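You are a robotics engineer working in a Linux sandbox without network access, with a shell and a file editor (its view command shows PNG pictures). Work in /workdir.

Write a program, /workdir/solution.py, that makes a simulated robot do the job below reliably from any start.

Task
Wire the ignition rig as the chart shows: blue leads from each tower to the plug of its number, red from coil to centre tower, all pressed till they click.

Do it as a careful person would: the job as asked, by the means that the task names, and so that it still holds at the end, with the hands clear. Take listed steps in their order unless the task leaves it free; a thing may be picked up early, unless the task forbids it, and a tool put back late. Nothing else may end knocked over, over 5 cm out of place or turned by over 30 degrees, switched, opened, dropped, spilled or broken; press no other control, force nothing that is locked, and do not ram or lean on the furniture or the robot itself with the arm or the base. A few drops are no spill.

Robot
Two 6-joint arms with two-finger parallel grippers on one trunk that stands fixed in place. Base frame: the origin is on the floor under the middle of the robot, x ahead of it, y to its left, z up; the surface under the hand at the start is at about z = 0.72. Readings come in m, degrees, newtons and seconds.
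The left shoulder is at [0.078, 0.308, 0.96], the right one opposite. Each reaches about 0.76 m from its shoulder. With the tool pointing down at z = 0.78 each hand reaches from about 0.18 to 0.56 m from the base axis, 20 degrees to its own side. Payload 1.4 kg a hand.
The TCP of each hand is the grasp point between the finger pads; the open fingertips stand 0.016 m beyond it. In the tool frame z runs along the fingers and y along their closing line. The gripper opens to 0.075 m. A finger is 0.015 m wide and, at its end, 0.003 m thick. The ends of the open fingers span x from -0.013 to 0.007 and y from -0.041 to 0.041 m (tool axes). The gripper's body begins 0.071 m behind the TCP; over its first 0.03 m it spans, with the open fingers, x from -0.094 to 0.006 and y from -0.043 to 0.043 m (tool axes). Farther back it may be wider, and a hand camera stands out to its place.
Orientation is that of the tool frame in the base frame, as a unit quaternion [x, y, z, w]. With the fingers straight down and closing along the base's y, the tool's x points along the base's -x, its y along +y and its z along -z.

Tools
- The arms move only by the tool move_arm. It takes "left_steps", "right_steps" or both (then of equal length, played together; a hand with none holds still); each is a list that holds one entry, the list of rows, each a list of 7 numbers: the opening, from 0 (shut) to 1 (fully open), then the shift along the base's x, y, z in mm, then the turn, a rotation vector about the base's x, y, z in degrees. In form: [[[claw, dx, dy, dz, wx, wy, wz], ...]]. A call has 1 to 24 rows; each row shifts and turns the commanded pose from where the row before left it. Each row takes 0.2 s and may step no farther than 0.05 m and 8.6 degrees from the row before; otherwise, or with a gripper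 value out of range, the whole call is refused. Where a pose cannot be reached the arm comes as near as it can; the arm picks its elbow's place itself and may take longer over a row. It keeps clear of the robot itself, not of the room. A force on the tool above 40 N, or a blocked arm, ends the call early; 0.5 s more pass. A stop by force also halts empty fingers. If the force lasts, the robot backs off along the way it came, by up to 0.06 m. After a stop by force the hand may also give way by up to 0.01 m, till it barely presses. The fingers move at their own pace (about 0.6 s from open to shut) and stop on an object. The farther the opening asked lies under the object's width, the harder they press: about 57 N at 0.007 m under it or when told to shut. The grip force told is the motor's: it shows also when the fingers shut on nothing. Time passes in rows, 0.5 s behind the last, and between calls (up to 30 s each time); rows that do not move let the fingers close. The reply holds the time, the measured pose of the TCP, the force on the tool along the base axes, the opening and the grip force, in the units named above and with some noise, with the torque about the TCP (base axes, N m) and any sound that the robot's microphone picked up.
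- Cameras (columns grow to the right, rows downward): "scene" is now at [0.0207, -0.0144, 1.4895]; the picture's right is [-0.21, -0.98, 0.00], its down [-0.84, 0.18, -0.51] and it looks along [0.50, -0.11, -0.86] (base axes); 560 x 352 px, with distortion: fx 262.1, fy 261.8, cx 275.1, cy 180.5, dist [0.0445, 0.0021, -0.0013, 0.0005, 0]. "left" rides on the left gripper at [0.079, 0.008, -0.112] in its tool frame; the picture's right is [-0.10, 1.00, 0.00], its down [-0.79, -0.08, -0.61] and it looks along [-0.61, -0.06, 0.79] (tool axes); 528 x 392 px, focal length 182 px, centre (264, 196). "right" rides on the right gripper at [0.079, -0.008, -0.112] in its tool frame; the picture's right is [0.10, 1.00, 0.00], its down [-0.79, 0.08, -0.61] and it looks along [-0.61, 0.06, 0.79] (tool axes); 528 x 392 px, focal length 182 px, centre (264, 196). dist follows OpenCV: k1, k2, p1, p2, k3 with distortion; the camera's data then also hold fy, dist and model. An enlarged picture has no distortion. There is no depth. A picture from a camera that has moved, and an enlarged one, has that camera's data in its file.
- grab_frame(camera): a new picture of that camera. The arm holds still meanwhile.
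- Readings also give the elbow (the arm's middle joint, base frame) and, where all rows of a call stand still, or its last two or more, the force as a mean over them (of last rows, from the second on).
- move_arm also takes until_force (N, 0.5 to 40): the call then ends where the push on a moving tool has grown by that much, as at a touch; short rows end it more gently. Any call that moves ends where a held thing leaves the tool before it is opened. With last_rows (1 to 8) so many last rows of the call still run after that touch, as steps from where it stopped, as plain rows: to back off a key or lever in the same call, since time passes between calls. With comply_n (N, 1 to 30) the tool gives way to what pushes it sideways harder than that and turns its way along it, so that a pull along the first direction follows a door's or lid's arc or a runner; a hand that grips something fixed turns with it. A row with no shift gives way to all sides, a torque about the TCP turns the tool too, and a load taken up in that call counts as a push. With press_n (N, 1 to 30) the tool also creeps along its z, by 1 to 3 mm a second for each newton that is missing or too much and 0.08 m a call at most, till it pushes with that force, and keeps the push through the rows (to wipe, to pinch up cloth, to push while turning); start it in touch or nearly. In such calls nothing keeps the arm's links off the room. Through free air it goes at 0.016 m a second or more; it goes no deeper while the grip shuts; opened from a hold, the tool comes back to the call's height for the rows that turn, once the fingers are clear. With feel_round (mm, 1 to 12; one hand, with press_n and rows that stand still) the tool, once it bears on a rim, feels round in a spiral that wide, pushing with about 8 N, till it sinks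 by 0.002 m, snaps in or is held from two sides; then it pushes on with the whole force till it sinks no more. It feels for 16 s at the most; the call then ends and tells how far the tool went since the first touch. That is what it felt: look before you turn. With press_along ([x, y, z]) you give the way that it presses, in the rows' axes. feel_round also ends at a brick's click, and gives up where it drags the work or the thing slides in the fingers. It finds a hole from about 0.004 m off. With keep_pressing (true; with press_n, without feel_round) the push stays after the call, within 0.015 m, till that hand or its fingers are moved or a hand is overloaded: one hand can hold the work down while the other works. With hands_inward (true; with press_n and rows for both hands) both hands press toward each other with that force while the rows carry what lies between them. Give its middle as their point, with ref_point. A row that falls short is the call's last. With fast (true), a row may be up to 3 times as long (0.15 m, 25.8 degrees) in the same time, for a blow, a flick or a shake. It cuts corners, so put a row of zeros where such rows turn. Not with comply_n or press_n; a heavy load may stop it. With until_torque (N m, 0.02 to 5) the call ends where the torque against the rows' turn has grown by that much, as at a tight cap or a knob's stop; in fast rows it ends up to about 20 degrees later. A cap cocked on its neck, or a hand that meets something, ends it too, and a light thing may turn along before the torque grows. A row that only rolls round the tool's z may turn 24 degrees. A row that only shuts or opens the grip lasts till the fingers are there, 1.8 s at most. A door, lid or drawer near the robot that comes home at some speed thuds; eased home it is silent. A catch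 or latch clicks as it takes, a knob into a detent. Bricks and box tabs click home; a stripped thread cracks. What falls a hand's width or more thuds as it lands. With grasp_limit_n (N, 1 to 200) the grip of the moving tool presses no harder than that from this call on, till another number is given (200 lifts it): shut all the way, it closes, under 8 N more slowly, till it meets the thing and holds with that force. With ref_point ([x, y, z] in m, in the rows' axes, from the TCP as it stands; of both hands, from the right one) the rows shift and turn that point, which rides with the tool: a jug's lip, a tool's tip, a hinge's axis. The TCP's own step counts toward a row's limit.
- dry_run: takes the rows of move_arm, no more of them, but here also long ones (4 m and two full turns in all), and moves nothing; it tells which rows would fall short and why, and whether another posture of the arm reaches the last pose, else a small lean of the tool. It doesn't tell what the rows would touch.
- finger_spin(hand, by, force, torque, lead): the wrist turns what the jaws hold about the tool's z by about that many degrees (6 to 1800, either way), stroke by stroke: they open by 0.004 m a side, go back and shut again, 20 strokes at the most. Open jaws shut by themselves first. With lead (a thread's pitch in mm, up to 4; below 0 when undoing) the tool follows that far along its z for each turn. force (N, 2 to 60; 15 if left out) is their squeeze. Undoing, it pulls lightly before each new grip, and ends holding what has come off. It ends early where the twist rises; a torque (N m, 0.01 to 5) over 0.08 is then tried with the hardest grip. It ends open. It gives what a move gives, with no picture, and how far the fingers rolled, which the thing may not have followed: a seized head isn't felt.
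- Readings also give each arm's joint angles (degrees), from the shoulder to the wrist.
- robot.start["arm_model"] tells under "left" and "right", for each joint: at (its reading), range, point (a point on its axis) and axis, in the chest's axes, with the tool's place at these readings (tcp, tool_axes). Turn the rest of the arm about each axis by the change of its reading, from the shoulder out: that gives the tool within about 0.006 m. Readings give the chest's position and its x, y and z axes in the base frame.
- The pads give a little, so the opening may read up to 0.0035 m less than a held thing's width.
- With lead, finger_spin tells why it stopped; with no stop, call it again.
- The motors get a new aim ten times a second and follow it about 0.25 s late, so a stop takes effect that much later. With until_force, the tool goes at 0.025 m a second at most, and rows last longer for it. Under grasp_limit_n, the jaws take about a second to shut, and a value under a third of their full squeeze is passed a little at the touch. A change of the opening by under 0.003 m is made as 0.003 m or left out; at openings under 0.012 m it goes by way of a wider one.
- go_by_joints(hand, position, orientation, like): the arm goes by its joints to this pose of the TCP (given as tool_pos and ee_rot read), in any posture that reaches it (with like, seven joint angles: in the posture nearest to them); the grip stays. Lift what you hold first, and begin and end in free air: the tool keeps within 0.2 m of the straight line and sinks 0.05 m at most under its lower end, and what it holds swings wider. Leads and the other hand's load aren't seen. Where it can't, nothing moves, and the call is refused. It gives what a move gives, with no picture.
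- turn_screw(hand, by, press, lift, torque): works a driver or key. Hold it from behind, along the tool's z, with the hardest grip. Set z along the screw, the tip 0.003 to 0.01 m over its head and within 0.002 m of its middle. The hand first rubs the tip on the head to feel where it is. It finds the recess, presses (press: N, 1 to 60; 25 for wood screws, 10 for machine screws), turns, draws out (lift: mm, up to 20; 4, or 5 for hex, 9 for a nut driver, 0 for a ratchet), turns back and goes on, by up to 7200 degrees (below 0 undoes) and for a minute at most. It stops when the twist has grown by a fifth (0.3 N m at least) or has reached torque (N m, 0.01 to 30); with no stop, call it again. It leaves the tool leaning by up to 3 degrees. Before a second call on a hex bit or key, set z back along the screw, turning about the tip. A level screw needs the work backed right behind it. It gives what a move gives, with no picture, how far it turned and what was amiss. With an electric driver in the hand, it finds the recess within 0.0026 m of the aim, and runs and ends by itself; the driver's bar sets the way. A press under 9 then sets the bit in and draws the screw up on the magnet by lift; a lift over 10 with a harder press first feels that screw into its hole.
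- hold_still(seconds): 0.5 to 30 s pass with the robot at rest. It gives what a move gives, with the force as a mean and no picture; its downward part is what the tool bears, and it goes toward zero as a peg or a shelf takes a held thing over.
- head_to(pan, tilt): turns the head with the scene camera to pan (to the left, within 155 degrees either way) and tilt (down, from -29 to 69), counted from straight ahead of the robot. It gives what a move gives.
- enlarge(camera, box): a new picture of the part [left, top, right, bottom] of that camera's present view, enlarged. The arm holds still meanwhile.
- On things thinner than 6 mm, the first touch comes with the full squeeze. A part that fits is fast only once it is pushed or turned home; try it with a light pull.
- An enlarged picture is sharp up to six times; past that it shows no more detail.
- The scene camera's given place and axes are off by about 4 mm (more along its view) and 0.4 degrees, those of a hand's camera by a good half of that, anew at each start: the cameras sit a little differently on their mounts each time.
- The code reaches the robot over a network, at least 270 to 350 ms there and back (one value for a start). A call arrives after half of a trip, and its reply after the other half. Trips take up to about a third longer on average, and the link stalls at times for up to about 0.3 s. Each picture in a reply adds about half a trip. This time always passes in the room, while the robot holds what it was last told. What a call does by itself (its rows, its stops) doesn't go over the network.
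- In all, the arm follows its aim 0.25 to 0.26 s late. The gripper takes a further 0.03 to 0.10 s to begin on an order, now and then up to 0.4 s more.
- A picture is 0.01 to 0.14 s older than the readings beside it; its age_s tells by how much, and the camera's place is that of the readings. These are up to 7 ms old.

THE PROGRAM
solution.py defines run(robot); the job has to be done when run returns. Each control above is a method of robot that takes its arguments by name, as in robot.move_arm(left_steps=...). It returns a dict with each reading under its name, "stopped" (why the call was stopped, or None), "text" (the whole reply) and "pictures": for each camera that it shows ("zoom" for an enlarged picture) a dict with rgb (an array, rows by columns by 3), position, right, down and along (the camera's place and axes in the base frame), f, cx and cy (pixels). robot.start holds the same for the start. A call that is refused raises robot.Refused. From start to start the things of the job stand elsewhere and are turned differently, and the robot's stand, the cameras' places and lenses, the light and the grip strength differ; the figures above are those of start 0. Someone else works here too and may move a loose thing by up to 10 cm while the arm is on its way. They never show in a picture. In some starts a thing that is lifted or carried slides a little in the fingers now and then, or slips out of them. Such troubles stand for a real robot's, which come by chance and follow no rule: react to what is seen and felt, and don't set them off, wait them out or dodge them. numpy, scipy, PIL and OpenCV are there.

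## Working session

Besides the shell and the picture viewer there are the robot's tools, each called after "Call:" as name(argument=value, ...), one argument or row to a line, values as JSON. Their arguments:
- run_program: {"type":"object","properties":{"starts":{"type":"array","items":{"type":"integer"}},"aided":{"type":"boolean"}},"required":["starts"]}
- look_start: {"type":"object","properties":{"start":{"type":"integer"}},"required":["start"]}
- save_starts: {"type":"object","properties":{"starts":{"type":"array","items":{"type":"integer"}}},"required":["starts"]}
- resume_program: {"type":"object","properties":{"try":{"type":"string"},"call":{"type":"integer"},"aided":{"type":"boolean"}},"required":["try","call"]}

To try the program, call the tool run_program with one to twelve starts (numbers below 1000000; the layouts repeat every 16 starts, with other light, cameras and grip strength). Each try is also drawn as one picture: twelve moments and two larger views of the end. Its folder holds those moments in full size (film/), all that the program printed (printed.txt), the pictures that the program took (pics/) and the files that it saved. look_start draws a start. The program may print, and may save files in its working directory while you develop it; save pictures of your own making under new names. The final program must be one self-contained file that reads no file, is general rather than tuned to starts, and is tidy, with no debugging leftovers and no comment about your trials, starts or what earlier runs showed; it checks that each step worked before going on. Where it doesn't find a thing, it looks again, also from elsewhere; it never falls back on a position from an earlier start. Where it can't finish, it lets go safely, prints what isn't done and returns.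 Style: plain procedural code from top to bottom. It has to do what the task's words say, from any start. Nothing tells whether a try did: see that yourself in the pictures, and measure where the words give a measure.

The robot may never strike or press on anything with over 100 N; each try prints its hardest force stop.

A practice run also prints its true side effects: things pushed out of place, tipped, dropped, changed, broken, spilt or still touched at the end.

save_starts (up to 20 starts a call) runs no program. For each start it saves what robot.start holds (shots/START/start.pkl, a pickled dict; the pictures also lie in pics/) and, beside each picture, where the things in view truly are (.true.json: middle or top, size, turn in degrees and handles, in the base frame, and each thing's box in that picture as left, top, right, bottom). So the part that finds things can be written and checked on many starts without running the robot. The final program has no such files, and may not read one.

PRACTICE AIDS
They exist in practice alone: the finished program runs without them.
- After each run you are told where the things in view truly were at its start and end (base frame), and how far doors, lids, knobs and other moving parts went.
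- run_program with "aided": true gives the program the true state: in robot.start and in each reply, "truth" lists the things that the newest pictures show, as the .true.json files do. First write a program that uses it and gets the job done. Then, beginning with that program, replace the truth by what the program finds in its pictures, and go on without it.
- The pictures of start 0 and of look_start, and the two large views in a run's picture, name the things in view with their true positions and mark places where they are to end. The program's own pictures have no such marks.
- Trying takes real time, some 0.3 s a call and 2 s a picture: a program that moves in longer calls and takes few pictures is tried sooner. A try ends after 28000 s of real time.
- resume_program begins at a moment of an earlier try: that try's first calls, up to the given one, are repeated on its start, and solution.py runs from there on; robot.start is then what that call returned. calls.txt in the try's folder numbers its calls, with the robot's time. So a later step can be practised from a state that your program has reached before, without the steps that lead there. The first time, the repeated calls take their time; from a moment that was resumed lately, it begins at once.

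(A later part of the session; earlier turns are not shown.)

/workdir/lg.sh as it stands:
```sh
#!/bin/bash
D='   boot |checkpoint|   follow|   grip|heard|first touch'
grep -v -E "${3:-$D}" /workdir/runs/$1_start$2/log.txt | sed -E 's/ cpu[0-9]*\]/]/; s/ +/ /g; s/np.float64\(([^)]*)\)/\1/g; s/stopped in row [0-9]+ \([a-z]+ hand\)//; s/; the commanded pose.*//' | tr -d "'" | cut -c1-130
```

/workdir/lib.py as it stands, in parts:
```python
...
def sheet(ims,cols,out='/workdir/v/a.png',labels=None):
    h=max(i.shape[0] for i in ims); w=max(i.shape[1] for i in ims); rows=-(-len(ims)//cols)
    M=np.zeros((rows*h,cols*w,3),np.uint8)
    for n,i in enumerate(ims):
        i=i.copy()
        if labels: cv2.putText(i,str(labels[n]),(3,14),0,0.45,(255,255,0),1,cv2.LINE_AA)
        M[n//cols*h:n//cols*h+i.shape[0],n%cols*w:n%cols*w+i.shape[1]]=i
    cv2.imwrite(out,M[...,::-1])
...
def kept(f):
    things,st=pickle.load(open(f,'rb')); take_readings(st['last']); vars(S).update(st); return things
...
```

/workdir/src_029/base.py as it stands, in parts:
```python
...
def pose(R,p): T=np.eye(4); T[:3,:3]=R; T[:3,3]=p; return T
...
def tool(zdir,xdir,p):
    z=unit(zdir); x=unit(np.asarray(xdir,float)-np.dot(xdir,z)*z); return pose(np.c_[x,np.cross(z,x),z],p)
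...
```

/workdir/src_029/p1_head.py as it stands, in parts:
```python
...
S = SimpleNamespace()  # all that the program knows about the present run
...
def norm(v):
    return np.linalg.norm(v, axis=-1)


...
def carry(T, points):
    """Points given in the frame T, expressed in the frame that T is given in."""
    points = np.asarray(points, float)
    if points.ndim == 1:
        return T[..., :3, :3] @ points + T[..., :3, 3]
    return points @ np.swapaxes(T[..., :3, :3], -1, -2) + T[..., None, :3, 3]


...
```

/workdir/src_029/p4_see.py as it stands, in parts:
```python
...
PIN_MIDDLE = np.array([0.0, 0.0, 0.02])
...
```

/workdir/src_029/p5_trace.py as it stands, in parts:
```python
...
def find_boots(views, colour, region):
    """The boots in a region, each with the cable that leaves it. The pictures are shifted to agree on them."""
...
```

```bash
cd /workdir && grep -h -E "eased" runs/030_start*/log.txt | sed -E 's/ cpu[0-9]*\]/]/; s/ +/ /g' | awk '{printf "%s | ", $0; if (NR%3==0) print ""}'; echo; for s in 1 4 5; do echo "== $s"; ./lg.sh 030 $s '   boot |checkpoint|   follow|   grip|first touch|   pin|   push|   top|   way|   hover|   pull|options|SINK|waits|plan cost|take None' | awk '{printf "%s | ", $0; if (NR%3==0) print ""}'; done
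```

```text
[165 358s] eased True [ 0.6 1.4 -15.8] [-6. 5. 4.] | [188 403s] eased False [ 0.7 -1.3 -12.1] [-1. -0. 7.] | [433 852s] eased False [ -1.3 -2.1 -11.4] [-5. 10. 11.] | 
[252 547s] eased True [ 0.4 0.8 -18.4] [-8. 7. 6.] | [395 819s] eased False [ -1.2 -1.9 -12.5] [-5. 2. 14.] | [168 356s] eased False [ 2.3 -2.2 -16.4] [-6. 7. 9.] | 
[317 632s] eased False [ -1.5 2.4 -12.7] [-10. -3. 10.] | [465 912s] eased False [ -0.2 -1.9 -12.2] [-5. 7. 10.] | [156 344s] eased True [ -4.1 0.3 -15. ] [-0. 5. 8.] | 
[179 389s] eased False [ 0.7 2.5 -14.4] [-0. -2. 11.] | [363 714s] eased False [ -4.5 1.9 -14. ] [ 9. 2. 10.] | [401 779s] eased False [ 1.6 -1.9 -13. ] [-15. 29. 22.] | 
[591 1122s] eased False [ -0.6 -2.3 -12.3] [-2. -1. 14.] | [278 628s] eased False [ 1.4 1.7 -10.5] [-5. 6. 8.] | [411 838s] eased False [ 0.3 -3.4 -11.7] [ 2. -0. 7.] | 
[687 1334s] eased False [ -1. -2.3 -11.9] [-5. 0. 12.] | [282 574s] eased True [ 0.9 1.5 -17.3] [-6. 10. 7.] | [305 621s] eased False [ 1.2 0.8 -12.9] [-1. -1. 2.] | 
[451 891s] eased False [ -1.3 -0.9 -17.3] [-10. 16. 16.] | [486 954s] eased True [ -1.1 -1.4 -18. ] [ 2. 1. 11.] | [605 1170s] eased True [ -0.3 0.2 -15.8] [ 7. -4. 8.] | 
[631 1221s] eased False [ -1. -1.4 -13.3] [ 4. -0. 10.] | [779 1502s] eased False [ 1.8 2.8 -13.5] [ 7. -0. 8.] | [337 669s] eased True [ -2.9 -0.8 -16. ] [-8. 7. 5.] | 
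[377 730s] eased True [ 1.1 -1.7 -18.7] [3. 0. 8.] | [601 1218s] eased False [ 7.4 0.4 -15.6] [-6. 6. 7.] | [677 1343s] eased True [ -0.4 -3.1 -18.2] [ 4. -1. 11.] | 
[754 1480s] eased False [ 0.1 2.4 -11.3] [ 6. -5. 6.] | 
== 1
[54 147s] set up [True, True] [ 0.3806 -0.1373 -0.0006 -0.0117] [ 0.277 -0.048 0.009 0.228] | [54 147s] JOB (tower 1, plug 1) | [74 182s] pick [0.0804 0.2194 0.7251] left | 
[84 206s] scan [(0.87, 300), (0.74, 300), (0.49, 300)] tangled | [84 206s] take tangled | [114 276s] pick [0.0799 0.1901 0.725 ] left | 
[123 296s] scan [(0.88, 306), (0.69, 294)]  | [123 296s] take cost 6.5 False [140. -15.] | [142 324s] closed 0.0103 | 
[156 347s] scan [(0.84, 282)]  | [156 347s] take cost 3.3 True [ 40. -15.] | [164 366s] scan []  | 
[164 366s] take cost inf | [172 388s] scan [(0.9, 282)]  | [172 388s] take cost 3.2 True [ 40. -15.] | 
[181 416s] scan [(0.9, 306)]  | [181 416s] take cost 1.5 False [ 40. -15.] | [201 449s] closed 0.0105 | 
[204 449s] regrip [right] | [218 482s] scan [(0.86, 270)]  | [218 482s] take cost 0.4 False [20. 30.] | 
[230 505s] closed 0.0108 | [231 505s] seat left tower 1 {left: 40.0, right: 40.0} cost 1.8 [36. 13. 6.] | [251 546s] STOP : the force on the tool passed its limit at 40 N (the readings are fro | 
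[251 546s] {heard: snap} | [252 547s] eased True [ 0.4 0.8 -18.4] [-8. 7. 6.] | [255 556s] seat right plug 1 {left: 40.0, right: 40.0} cost 1.3 [ 22. -31. -5.] | 
[371 769s] seat failed | [371 769s] seat right plug 1 {left: 40.0, right: 10.0} cost 5.1 [ 24. -39. -8.] | [395 819s] eased False [ -1.2 -1.9 -12.5] [-5. 2. 14.] | 
[397 822s] press plug 1 0.5 | [412 847s] {heard: snap} | [424 871s] inspect [294, 300] | 
[424 871s] JOB (tower 2, plug 2) | [447 915s] pick [0.08 0.1901 0.7249] left | [448 921s] {heard: thud} | 
[457 937s] scan [(0.77, 306), (0.65, 294)]  | [457 937s] take cost 3.2 False [-60. 30.] | [478 966s] closed 0.0105 | 
[491 985s] scan [(0.64, 300)]  | [491 985s] take cost 1.6 True [-20. 20.] | [500 1012s] scan [(0.87, 282)]  | 
[500 1012s] take cost 0.1 False [-20. 20.] | [523 1048s] closed 0.0111 | [524 1048s] seat right plug 2 {left: -110.0, right: -30.0} cost 3.7 [-58. -27. 16.] | 
[636 1252s] seat failed | [636 1252s] seat left tower 2 {left: -150.0, right: 20.0} cost 6.4 [-15. -20. 3.] | [639 1260s] regrip [left] | 
[653 1296s] scan [(0.88, 156), (0.87, 168)] tangled | [653 1296s] take tangled | [683 1362s] STOP : the force on the tool passed its limit at 46 N (the readings are fro | 
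[686 1365s] pick [0.0496 0.1294 0.7256] None | [711 1409s] pick [ 0.0515 -0.259 0.7246] right | [721 1433s] scan [(0.76, 300)]  | 
[721 1433s] take cost 210.8 | [730 1459s] scan [(0.7, 288)]  | [730 1459s] take cost 116.9 | 
[740 1488s] scan [(0.57, 288), (0.63, 306)]  | [740 1488s] take cost 0.4 False [-30. 10.] | [742 1500s] TIME | 
== 4
[49 133s] set up [True, True] [ 0.4013 0.2051 -0. 0.7798] [ 0.264 -0.04 0.099 0.228] | [49 133s] JOB (tower 1, plug 1) | [68 166s] pick [0.0506 0.219 0.7251] left | 
[78 190s] scan [(0.56, 228), (0.7, 306)]  | [78 190s] take cost 6.1 False [160. -15.] | [96 222s] closed 0.0108 | 
[110 246s] scan []  | [110 246s] take cost inf | [119 272s] scan [(0.73, 306), (0.52, 306)] tangled | 
[119 272s] take tangled | [145 337s] pick [0.0503 0.2198 0.7251] left | [155 366s] scan [(0.67, 288), (0.71, 156)]  | 
[155 366s] take cost 6.7 False [-120. 0.] | [178 400s] closed 0.0104 | [193 428s] scan [(0.71, 300)]  | 
[193 428s] take cost 0.7 False [-10. 20.] | [212 457s] closed 0.0144 | [221 471s] scan [(0.68, 270)]  | 
[221 471s] take cost 0.8 False [20. 20.] | [240 499s] closed 0.011 | [243 499s] regrip [right] | 
[257 535s] scan [(0.83, 282)]  | [257 535s] take cost 14.3 True [-100. 10.] | [265 558s] scan [(0.82, 258)]  | 
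[265 558s] take cost 9.6 False [-120. 20.] | [274 583s] scan [(0.79, 270)]  | [274 583s] take cost 9.5 True [140. 10.] | 
[283 609s] scan [(0.85, 114)]  | [283 609s] take cost 9.2 False [-120. 20.] | [306 648s] closed 0.0101 | 
[309 648s] regrip [right] | [318 664s] scan [(0.75, 288)]  | [318 664s] take cost 8.6 False [-120. 20.] | 
[327 689s] scan [(0.81, 258)]  | [327 689s] take cost 9.7 True [140. 10.] | [336 713s] scan [(0.68, 306)]  | 
[336 713s] take cost 10.2 True [-120. 10.] | [345 739s] scan [(0.81, 288)]  | [345 739s] take cost 9.9 True [140. 10.] | 
[354 766s] scan [(0.84, 168)]  | [354 766s] take cost 8.8 True [-140. -15.] | [363 789s] scan [(0.84, 294)]  | 
[363 789s] take cost 9.9 True [140. 10.] | [372 813s] scan [(0.83, 258)]  | [372 813s] take cost 10.5 True [-120. 10.] | 
[380 833s] scan [(0.78, 252)]  | [380 833s] take cost 9.8 True [160. 10.] | [381 843s] take no grip | 
[407 900s] pick [ 0.0799 -0.2304 0.725 ] None | [428 937s] pick [0.02 0.2499 0.725 ] left | [440 976s] scan [(0.83, 90), (0.76, 300)]  | 
[440 976s] take cost 5.4 False [ 60. -15.] | [465 1015s] closed 0.0106 | [479 1041s] scan [(0.82, 222)]  | 
[479 1041s] take cost 14.3 False [40. 10.] | [489 1073s] scan []  | [489 1073s] take cost inf | 
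[498 1100s] scan [(0.72, 156)]  | [498 1100s] take cost 14.0 False [30. 20.] | [507 1128s] scan [(0.58, 90), (0.47, 84)] tangled | 
[507 1128s] take tangled | [537 1200s] pick [ 0.08 -0.2301 0.7251] left | [547 1228s] scan [(0.84, 180)]  | 
[547 1228s] take cost 9.5 True [180. 0.] | [556 1255s] scan [(0.69, 294), (0.56, 306)]  | [556 1255s] take cost 9.3 False [-100. 10.] | 
[565 1285s] scan [(0.86, 192)]  | [565 1285s] take cost 9.7 True [-160. 0.] | [574 1311s] scan [(0.75, 306)]  | 
[574 1311s] take cost 8.6 False [-120. 20.] | [593 1339s] closed 0.0099 | [605 1359s] scan [(0.86, 270)]  | 
[605 1359s] take cost 0.3 False [10. 20.] | [624 1389s] closed 0.0107 | [627 1389s] regrip [right] | 
[639 1418s] scan []  | [639 1418s] take cost inf | [648 1444s] scan [(0.87, 234)]  | 
[648 1444s] take cost 7.3 False [-140. -15.] | [671 1473s] closed 0.0102 | [674 1473s] regrip [right] | 
[684 1493s] scan [(0.82, 306)]  | [684 1493s] take cost 6.5 False [-140. -15.] | [685 1504s] TIME | 
== 5
[50 137s] set up [True, True] [ 0.435 -0.077 -0.0043 0.0147] [0.242 0.002 0. 0.23 ] | [50 137s] JOB (tower 1, plug 1) | [71 174s] pick [ 0.0802 -0.1996 0.7249] right | 
[81 198s] scan [(0.65, 288)]  | [81 198s] take cost 4.5 True [30. 30.] | [90 226s] scan [(0.76, 306), (0.76, 294)]  | 
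[90 226s] take cost 4.9 True [60. 0.] | [98 246s] scan [(0.89, 246), (0.62, 282)]  | [98 246s] take cost 2.6 False [ 60. -15.] | 
[118 282s] closed 0.0107 | [132 314s] scan [(0.78, 246), (0.47, 282)] tangled | [132 314s] take tangled | 
[160 384s] pick [0.0501 0.2498 0.725 ] left | [170 409s] scan [(0.81, 114), (0.8, 84)]  | [170 409s] take cost 0.0 False [-10. 20.] | 
[193 443s] closed 0.0107 | [205 464s] scan [(0.83, 294)]  | [205 464s] take cost 5.3 True [-60. 30.] | 
[214 492s] scan [(0.76, 270)]  | [214 492s] take cost 4.6 True [-60. 30.] | [223 518s] scan [(0.85, 270)]  | 
[223 518s] take cost 3.7 True [-50. 30.] | [232 545s] scan [(0.81, 276)]  | [232 545s] take cost 3.7 False [-60. 0.] | 
[255 583s] closed 0.0107 | [258 583s] seat left tower 1 {left: -90.0, right: -80.0} cost 3.5 [-59. 3. 2.] | [278 628s] eased False [ 1.4 1.7 -10.5] [-5. 6. 8.] | 
[280 630s] press tower 1 2.1 | [301 653s] {heard: thud} | [302 656s] press tower 1 1.7 | 
[319 675s] press tower 1 1.4 | [338 688s] seat failed | [339 692s] STOP : the force on the tool passed its limit at 40 N (the readings are fro | 
[340 694s] STOP : the force on the tool passed its limit at 40 N (the readings are fro | [351 721s] scan []  | [351 721s] take cost inf | 
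[360 750s] scan [(0.86, 276)]  | [360 750s] take cost 4.1 False [ 80. -15.] | [385 788s] closed 0.01 | 
[388 788s] seat left tower 1 {left: 10.0, right: -40.0} cost 7.3 [81. 14. 4.] | [411 838s] eased False [ 0.3 -3.4 -11.7] [ 2. -0. 7.] | [413 841s] press tower 1 3.1 | 
[425 862s] {heard: snap} | [428 872s] seat right plug 1 {left: 10.0, right: -40.0} cost 0.9 [-12. -19. 5.] | [545 1073s] seat failed | 
[545 1073s] seat right plug 1 {left: 10.0, right: -10.0} cost 4.0 [ 1. -35. 0.] | [662 1282s] seat failed | [662 1282s] seat right plug 1 {left: 10.0, right: 20.0} cost 7.2 [ -1. -37. -5.] | 
[687 1334s] eased False [ -1. -2.3 -11.9] [-5. 0. 12.] | [689 1337s] press plug 1 0.4 | [701 1355s] {heard: snap} | 
[713 1376s] inspect [294, 294] | [713 1376s] JOB (tower 2, plug 2) | [735 1419s] pick [0.05 0.2796 0.7249] left | 
[744 1441s] scan []  | [744 1441s] take cost inf | [753 1469s] scan [(0.54, 54)]  | 
[753 1469s] take cost 5.9 True [-50. 20.] | [762 1496s] scan []  | [762 1496s] take cost inf | 
[763 1507s] TIME | 
```

```bash
cd /workdir && cat > lg2.sh <<'EOF'
#!/bin/bash
r=$1; shift
for s in "$@"; do echo; echo "== $s"; ./lg.sh $r $s '   boot |checkpoint|   follow|   grip|first touch|   pin|   push|   top|   way|   hover|   pull|   land|options|SINK|waits|plan cost|take None|closed 0.0(09|10|11)|snap|set up' | sed -E 's/the force on the tool passed its limit at//; s/\(the readings.*//; s/^\[([0-9]+) ([0-9]+)s\]/\1:/; s/left/L/g; s/right/R/g; s/take cost/tc/; s/False/F/; s/True/T/; s/eased (.) \[([^]]*)\].*/eased \1/; s/pick \[ ?([-0-9.]{4})[0-9]* +([-0-9.]{5})[^]]*\]/pick \1 \2/; s/\.0([,}])/\1/g' | tr '\n' '|'; done; echo
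EOF
chmod +x lg2.sh; ./lg2.sh 030 2 3 6 7
```

```text
== 2
52: JOB (tower 1, plug 1)|72: pick 0.04 0.250 L|81: scan [(0.8, 168)] |81: tc 0.4 F [-40. 10.]|114: scan [] |114: tc inf|123: scan [(0.9, 294)] |123: tc 1.4 F [-40. 10.]|149: seat L tower 1 {L: -90, R: -80} cost 2.7 [-40. -10. 5.]|168: eased F|170: press tower 1 1.9|186: seat R plug 1 {L: -90, R: -80} cost 2.2 [-41. -11. 5.]|291: seat failed|291: seat R plug 1 {L: -90, R: -50} cost 5.5 [-43. -15. 7.]|317: eased F|319: press plug 1 0.7|343: inspect [294, 294]|343: JOB (tower 2, plug 2)|363: pick 0.01 0.249 L|372: scan [(0.86, 144)] |372: tc 0.1 F [-10. 20.]|404: scan [(0.8, 306)] |404: tc 0.4 F [-40. 10.]|423: seat R plug 2 {L: -140, R: 130} cost 1.8 [ -9. -22. 6.]|426: seat L tower 2 {L: -100, R: -70} cost 2.0 [-42. -12. 4.]|465: eased F|467: press tower 2 1.9|481: seat R plug 2 {L: -100, R: -50} cost 1.6 [ -2. -23. 3.]|601: seat failed|601: seat R plug 2 {L: -100, R: -20} cost 5.1 [ 2. -31. 2.]|703: seat failed|703: seat R plug 2 {L: -100, R: 10} cost 9.3 [ 2. -42. 2.]|791: TIME|
== 3
50: JOB (tower 1, plug 1)|72: pick 0.02 -0.22 R|81: scan [(0.75, 126), (0.66, 300)] |81: tc 2.4 F [ 40. -15.]|109: scan [(0.75, 282)] |109: tc 0.0 F [ 0. 20.]|131: seat L tower 1 {L: 40, R: 50} cost 1.7 [38. 15. 9.]|156: eased T|159: seat R plug 1 {L: 40, R: 50} cost 1.1 [ -1. -18. -1.]|179: eased F|181: press plug 1 0.1|207: inspect [300, 174]|207: JOB (tower 2, plug 2)|227: pick 0.14 0.219 None|253: pick 0.04 -0.23 None|273: pick 0.20 0.189 L|283: scan [(0.76, 198), (0.79, 30)] |283: tc 0.0 F [-20. 10.]|317: scan [(0.84, 288)] |317: tc 1.3 F [-60. 20.]|343: seat R plug 2 {L: -140, R: 130} cost 2.7 [-23. -10. 4.]|363: eased F|365: press plug 2 0.6|384: seat L tower 2 {L: -140, R: 130} cost 1.9 [-59. -19. 12.]|401: STOP :  41 N |401: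 eased F|403: press tower 2 1.1|430: inspect [288, 294, 294, 294]|430: JOB (tower 5, plug 5)|453: pick 0.05 -0.22 None|474: pick [0.05 0.28 0.7249] L|485: scan [(0.79, 258), (0.7, 294)] |485: tc 1.5 F [ 0. 10.]|522: scan [(0.81, 306)] |522: tc 2.1 F [ 50. -15.]|542: seat R tower 5 {L: 70, R: 100} cost 2.2 [ -2. -11. -4.]|591: eased F|593: press tower 5 0.3|608: seat L plug 5 {L: 70, R: 100} cost 2.2 [42. 11. 7.]|637: STOP : the arm was blocked|707: seat failed|707: seat L plug 5 {L: 40, R: 100} cost 5.6 [45. 11. 2.]|814: seat failed|814: seat L plug 5 {L: 10, R: 100} cost 10.6 [46. 10. 2.]|837: TIME|
== 6
50: JOB (tower 1, plug 1)|71: pick 0.11 0.249 L|81: scan [(0.83, 294), (0.78, 288)] |81: tc 4.0 F [-60. 20.]|110: scan [(0.78, 294)] |110: tc 4.7 F [-60. -15.]|131: regrip [R]|144: scan [] |144: tc inf|153: scan [(0.72, 126)] |153: tc 7.1 T [ 60. -15.]|161: scan [(0.57, 294)] |161: tc 3.9 F [-60. 20.]|183: closed 0.0269|192: scan [(0.84, 276)] |192: tc 2.7 F [-40. 10.]|220: seat L tower 1 {L: -130, R: -30} cost 9.9 [-58. 16. -6.]|224: regrip [L]|238: scan [(0.77, 294)] |238: tc 4.5 T [60. 10.]|247: scan [(0.86, 294)] |247: tc 3.8 F [-60. 0.]|265: seat L tower 1 {L: -110, R: -30} cost 7.9 [-62. -1. -1.]|282: eased T|286: seat R plug 1 {L: -110, R: -30} cost 6.2 [-84. -5. 7.]|305: eased F|307: press plug 1 1.5|334: inspect [306, 294]|334: JOB (tower 2, plug 2)|355: pick 0.10 0.250 L|365: scan [(0.84, 138), (0.88, 108)] |365: tc 0.1 F [-20. 10.]|400: scan [] |400: tc inf|409: scan [(0.82, 288)] |409: tc 0.4 F [-50. 10.]|435: seat L tower 2 {L: -150, R: -110} cost 2.1 [-50. -9. 3.]|451: eased F|453: press tower 2 2.4|469: seat R plug 2 {L: -150, R: -110} cost 1.3 [-20. -11. 0.]|486: eased T|498: inspect [294, 294, 300, 300]|498: JOB (tower 5, plug 5)|522: pick 0.11 -0.25 R|531: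 scan [(0.67, 306), (0.61, 294)] |531: tc 2.5 F [20. 30.]|564: scan [(0.59, 276)] |564: tc 2.1 F [-20. 20.]|587: seat L plug 5 {L: -50, R: 40} cost 3.3 [ 19. -30. -5.]|588: {heard: thud}|605: eased T|608: seat R tower 5 {L: -50, R: 40} cost 3.1 [-25. -20. 0.]|631: eased F|633: press tower 5 0.4|667: inspect [306, 294, 306, 60, 90, 258]|667: JOB (tower 6, plug 6)|689: pick [0.0799 0.22 0.7251] L|698: scan [(0.71, 186)] |698: tc 11.3 T [80. 30.]|708: scan [(0.77, 294), (0.92, 294)] |708: tc 1.4 F [-20. 20.]|740: scan [(0.78, 264)] |740: tc 0.8 F [30. 10.]|760: seat R tower 6 {L: -20, R: 10} cost 1.3 [-25. -20. 6.]|779: eased F|779: TIME|
== 7
57: JOB (tower 1, plug 1)|77: pick 0.11 0.220 L|87: scan [(0.84, 306), (0.79, 120), (0.86, 258)] tangled|87: take tangled|115: pick 0.05 0.219 L|124: scan [(0.79, 252), (0.62, 90)] |124: tc 5.1 T [40. 20.]|132: scan [(0.64, 282), (0.9, 306), (0.67, 270)] tangled|132: take tangled|158: pick 0.02 0.250 L|161: {heard: thud}|167: scan [(0.8, 300)] |167: tc 0.6 F [ 0. 10.]|197: scan [(0.79, 282)] |197: tc 1.8 F [50. 30.]|222: seat L tower 1 {L: -20, R: -30} cost 1.4 [ 48. -26. -14.]|320: seat failed|320: seat L tower 1 {L: 10, R: -40} cost 4.7 [ 45. -27. -17.]|337: eased T|341: seat R plug 1 {L: 10, R: -40} cost 1.0 [ 1. -10. -1.]|359: seat failed|359: seat R plug 1 {L: 10, R: -10} cost 4.1 [ 1. -10. 3.]|377: eased T|389: inspect [294, 300]|389: JOB (tower 2, plug 2)|410: pick 0.02 -0.23 R|420: scan [(0.77, 138), (0.46, 288)] |420: tc 2.2 F [-40. 30.]|437: scan [(0.72, 138), (0.55, 72)] |437: tc 6.7 T [30. 20.]|445: scan [(0.81, 288), (0.76, 138)] |445: tc 2.0 F [20. 30.]|472: scan [(0.78, 222)] |472: tc 8.6 F [-30. 30.]|482: scan [(0.74, 246)] |482: tc 8.9 F [-40. 10.]|491: scan [(0.88, 240)] |491: tc 9.9 T [-20. 20.]|501: scan [] |501: tc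 inf|510: scan [(0.8, 240)] |510: tc 8.5 F [-30. 30.]|533: seat L tower 2 {L: -40, R: 50} cost 3.3 [ 21. -31. -8.]|576: seat failed|576: seat L tower 2 {L: 0, R: -10} cost 7.2 [ 15. -29. -8.]|601: eased F|662: seat failed|662: seat L tower 2 {L: -70, R: 30} cost 9.4 [ 2. -38. -9.]|677: eased T|681: seat R plug 2 {L: -70, R: 30} cost 3.2 [-32. -32. 4.]|754: eased F|756: press plug 2 0.7|773: TIME|
```

```bash
cd /workdir && cat > t47.py <<'EOF'
from lib import *
ims=[];lab=[]
for a in sys.argv[1:]:
    r,s,n=a.split(':')
    V,holder,colour=kept(f'runs/{r}_start{s}/keep_{int(n):04d}_air.pkl')
    for v in V:
        h,w=v.rgb.shape[:2]; k=min(400/w,300/h)
        ims.append((255*(cv2.resize(v.rgb,None,fx=k,fy=k,interpolation=cv2.INTER_AREA)/255.)**0.7).astype(np.uint8)); lab.append(a+v.camera)
    while len(ims)%4: ims.append(np.zeros((9,9,3),np.uint8)); lab.append('')
sheet(ims,4,labels=lab)
EOF
python3 t47.py 030:0:296 030:1:84 030:1:653 030:4:119
```

```text
(no output)
```

View /workdir/v/a.png

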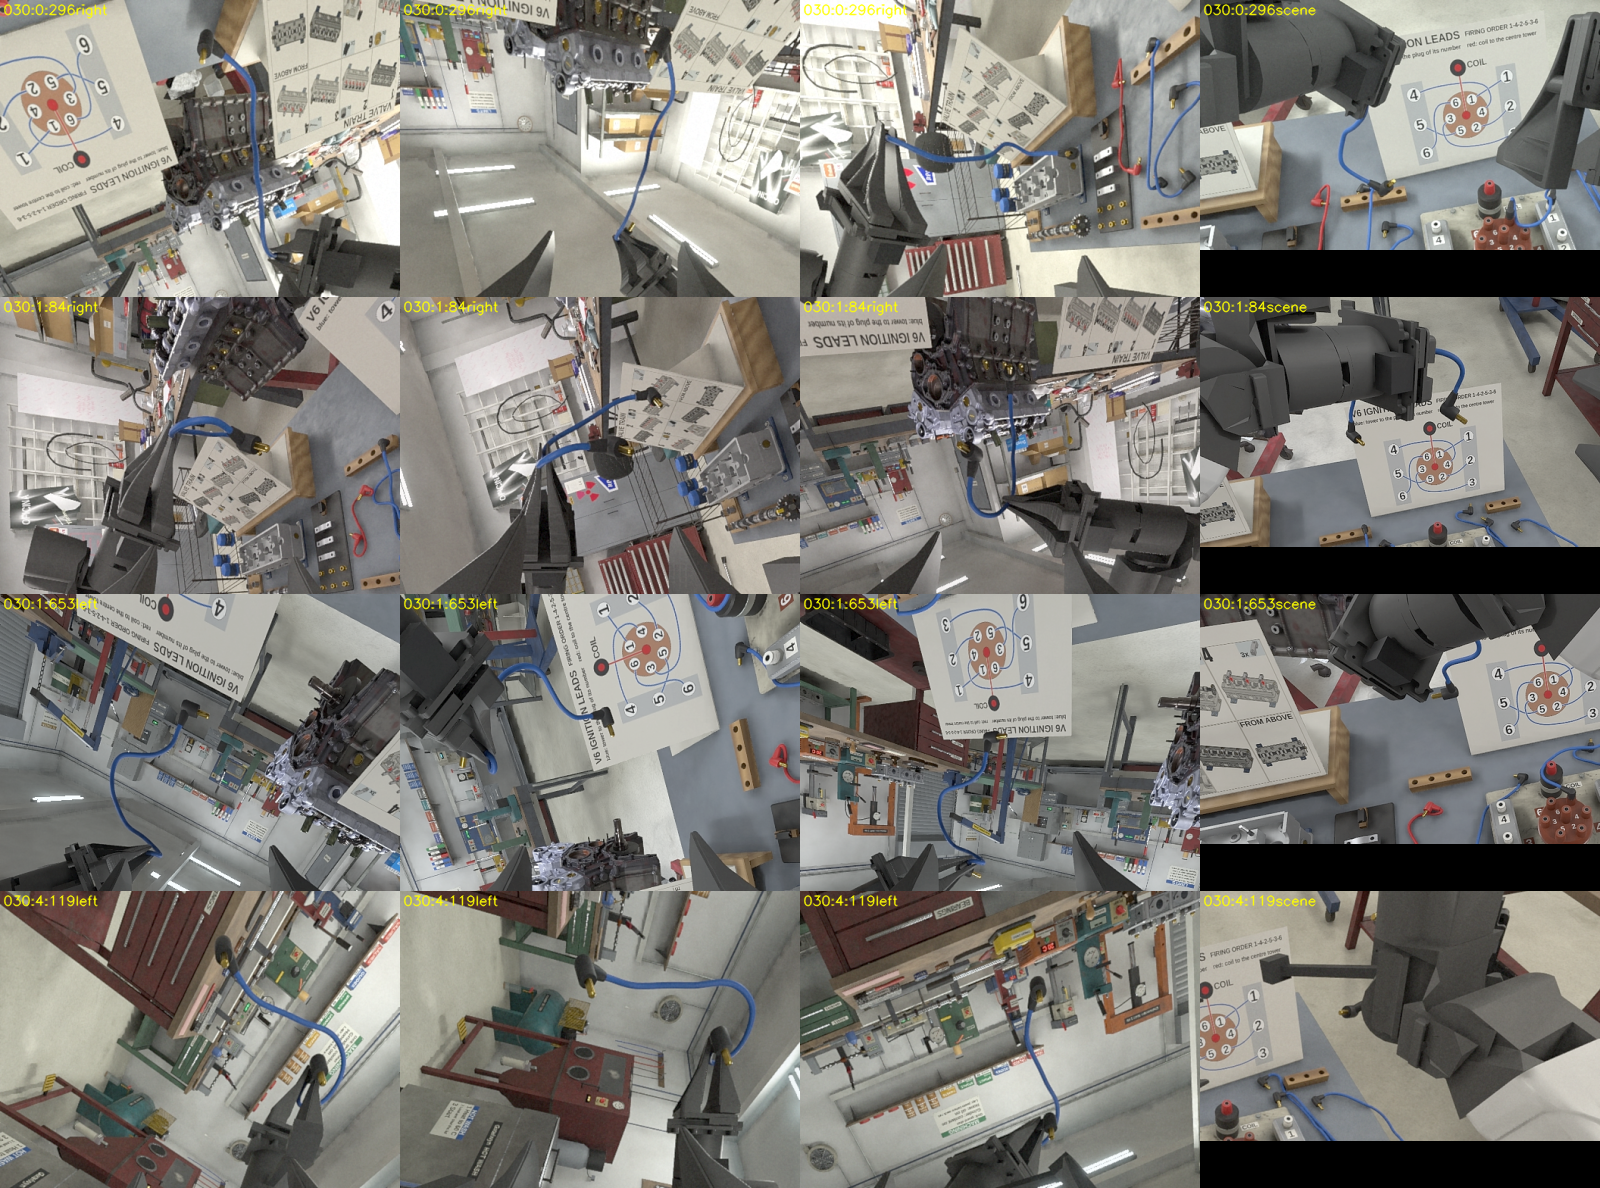

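```bash
cd /workdir && sed -n '/^def trace_from_boot/,/^def survey/p' src/p5_trace.py; cat > t48.py <<'EOF'
from lib import *
import builtins
for a in sys.argv[1:]:
    r,s,n=a.split(':')
    views,holder,colour=kept(f'runs/{r}_start{s}/keep_{int(n):04d}_air.pkl')
    top=tool(holder)[:3,3]; held=tool(holder)@S.held[holder] if holder in S.held else None
    around=lambda p:(norm(p[..., :2]-top[:2])<0.22)&(p[...,2]<top[2]+0.12)&(p[...,2]>0.9)
    free=lambda p:around(p)&(True if held is None else norm(p-carry(held,PIN_MIDDLE))>0.025)
    say=lambda *a:None
    print(a,'held' if held is not None else 'cable', None if held is None else ((held[:3,3]-top)*1000).round())
    for b in find_boots(views,colour,free): print('   %.2f'%b.share,6*len(b.line),((b.pose[:3,3]-top)*1000).round(),b.pose[:3,2].round(1),b.pose[:3,0].round(1),'end',((b.line[-1]-top)*1000).round())
EOF
python3 t48.py 030:0:296 030:1:84 030:1:653 030:4:119 030:4:507 030:5:132 030:7:87 030:7:132
```

```text
def trace_from_boot(views, ridges, B):
    """The cable that leaves a boot's tail."""
    return follow(views, ridges, carry(B, TAIL_END), SIGHTS[SIGHTS @ B[:3, 0] < -0.8])


def find_boots(views, colour, region):
    """The boots in a region, each with the cable that leaves it. The pictures are shifted to agree on them."""
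    turns = (frame(spread_directions(130), np.array([0.3, 0.5, 0.8]), np.zeros(3))[:, None, :3, :3]
             @ turn(2, np.radians(np.arange(0, 360, 20)))).reshape(-1, 3, 3)
    ridges = [ridge(view, colour) for view in views]

    def fitted(start):
        B, shares, shifts = fit_boot(views, colour, start, np.array([0.003] * 3 + [0.2, 0.2, 0.3]))
        moved = [SimpleNamespace(**{**vars(view), "T": shifted(view.T, -shift)}) for view, shift in zip(views, shifts)]
        share = np.sort(shares)[-3:].mean()
        line = trace_from_boot(moved, ridges, B) if share > 0.35 else []
        return SimpleNamespace(pose=B, line=line, share=share, shifts=shifts * (shares > 0.4)[:, None],
                               merit=share + 0.15 * min(len(line) / 10, 1))

    boots = []
    for pin in find_pins(views, colour, region)[:8]:
        if any(norm(carry(boot.pose, PIN_MIDDLE) - pin) < 0.015 for boot in boots):
            continue
        fits = [fitted(start) for start in likely_boots(views, colour, pose(turns, pin - turns @ PIN_MIDDLE), 2)]
        boot = max(fits, key=lambda fit: fit.merit)
        if boot.share > 0.33 and boot.merit < 0.85:
            fits += [fitted(boot.pose @ pose(turn(2, roll), np.zeros(3))) for roll in np.radians([60, 120, 180, 240, 300])]
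            boot = max(fits, key=lambda fit: fit.merit)
        say('   boot %.2f %d' % (boot.share, len(boot.line)))
        if boot.share > 0.45 and len(boot.line) > 5 and all(norm(boot.pose[:3, 3] - other.pose[:3, 3]) > 0.012 for other in boots):
            boots.append(boot)
            for view, shift in zip(views, boot.shifts):
                view.T = shifted(view.T, -shift / len(boots))
    return boots


def on_bench(points):
    return (points[..., 2] > TABLE_Z) & (points[..., 2] < 0.95)


def denser(line):
    at = np.arange(0, len(line) - 0.9, 0.25)
    return np.stack([np.interp(at, np.arange(len(line)), c) for c in line.T], -1)


def survey(hand, centre, half):
030:0:296 held [11. 12. -1.]
   boot 0.85 48
   boot 0.85 49
   boot 0.10 0
   boot 0.48 48
   boot 0.39 50
   boot 0.27 0
   boot 0.16 0
   boot 0.19 0
   0.85 288 [ -15.    5. -261.] [-0.2 -0.6  0.7] [-0.2 -0.7 -0.7] end [ -8. -22. -15.]
   0.48 288 [ -11.   16. -270.] [ 0.1  0.8 -0.5] [-0.1 -0.5 -0.9] end [ -6. -20. -14.]
030:1:84 cable None
   boot 0.87 51
   boot 0.74 51
   boot 0.06 0
   boot 0.19 0
   boot 0.49 51
   boot 0.12 0
   boot 0.10 0
   boot 0.10 0
   0.87 306 [-25. -55. -72.] [-0.6 -0.7 -0.4] [-0.   0.5 -0.9] end [  85.   80. -142.]
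   0.74 306 [  80.   83. -167.] [-0.8 -0.5 -0.1] [-0.   0.2 -1. ] end [-21. -64. -47.]
   0.49 306 [  68.   81. -162.] [ 0.7  0.1 -0.7] [-0.7 -0.  -0.7] end [-22. -62. -48.]
030:1:653 held [ 12. -11.  10.]
   boot 0.88 27
   boot 0.87 29
   boot 0.27 0
   boot 0.10 0
   boot 0.13 0
   boot 0.06 0
   boot 0.09 0
   0.88 162 [  74.  -31. -196.] [-0.   1.  -0.1] [ 0.2 -0.1 -1. ] end [-10. -48. -77.]
   0.87 174 [  93.  -27. -207.] [-0.   1.  -0.1] [ 0.1 -0.1 -1. ] end [  1. -55. -79.]
030:4:119 held [ 7. 17. -3.]
   boot 0.73 52
   boot 0.10 0
   boot 0.06 0
   boot 0.17 0
   boot 0.18 0
   boot 0.17 0
   boot 0.52 52
   boot 0.20 0
   0.73 312 [  30.   28. -152.] [-0.8  0.4  0.4] [-0.1  0.6 -0.8] end [ 116. -120.   70.]
   0.52 312 [  45.   29. -165.] [-0.8  0.4  0.4] [-0.1  0.6 -0.8] end [ 109. -102.   65.]
030:4:507 held [ 19.  -2. -11.]
   boot 0.58 16
   boot 0.63 16
   boot 0.21 0
   boot 0.15 0
   boot 0.17 0
   boot 0.10 0
   boot 0.47 15
   boot 0.18 0
   0.58 96 [-53. -42. -44.] [-0.3  0.8 -0.4] [0.6 0.6 0.6] end [-31. -71. -25.]
   0.47 90 [-44. -65. -47.] [ 0.3 -0.8 -0.5] [0.9 0.  0.5] end [-27. -66. -20.]
030:5:132 held [  8. -21.  -3.]
   boot 0.78 42
   boot 0.08 0
   boot 0.23 0
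   boot 0.47 48
   boot 0.09 0
   boot 0.08 0
   boot 0.08 0
   0.78 252 [  25.  -25. -253.] [0.1 0.6 0.8] [ 0.2  0.8 -0.6] end [ 23.  17. -28.]
   0.47 288 [ -4. -29.   2.] [ 0.1 -0.3 -0.9] [-0.1 -0.9  0.3] end [  17.  -64. -237.]
030:7:87 cable None
   boot 0.84 52
   boot 0.79 21
   boot 0.76 21
   boot 0.86 44
   boot 0.06 0
   boot 0.20 0
   boot 0.09 0
   boot 0.09 0
   0.84 312 [  -6.   72. -203.] [-0.3  0.9 -0.3] [ 0.4 -0.2 -0.9] end [  53. -142. -201.]
   0.79 126 [  -2.  -44. -118.] [0.  1.  0.2] [ 0.4  0.2 -0.9] end [-3. -8. -9.]
   0.86 264 [  14. -119. -189.] [-0.4 -0.3  0.9] [-0.2  1.   0.2] end [ 252. -120. -270.]
030:7:132 cable None
   boot 0.41 1
   boot 0.64 48
   boot 0.16 0
   boot 0.05 0
   boot 0.90 52
   boot 0.09 0
   boot 0.10 0
   boot 0.67 46
   0.64 288 [-47. -28. -81.] [0.8 0.5 0.4] [ 0.5 -0.3 -0.8] end [  90.  -10. -106.]
   0.90 312 [  78.  -47. -115.] [ 0.6 -0.1 -0.8] [-0.3 -0.9 -0.2] end [-66. -38. -66.]
   0.67 276 [-28.  66. -79.] [0.3 0.9 0.3] [ 0.2  0.3 -0.9] end [ -82. -112. -209.]
```

```bash
cd /workdir && python3 t47.py 030:4:507 030:5:132 030:7:87 030:7:132
```

```text
(no output)
```

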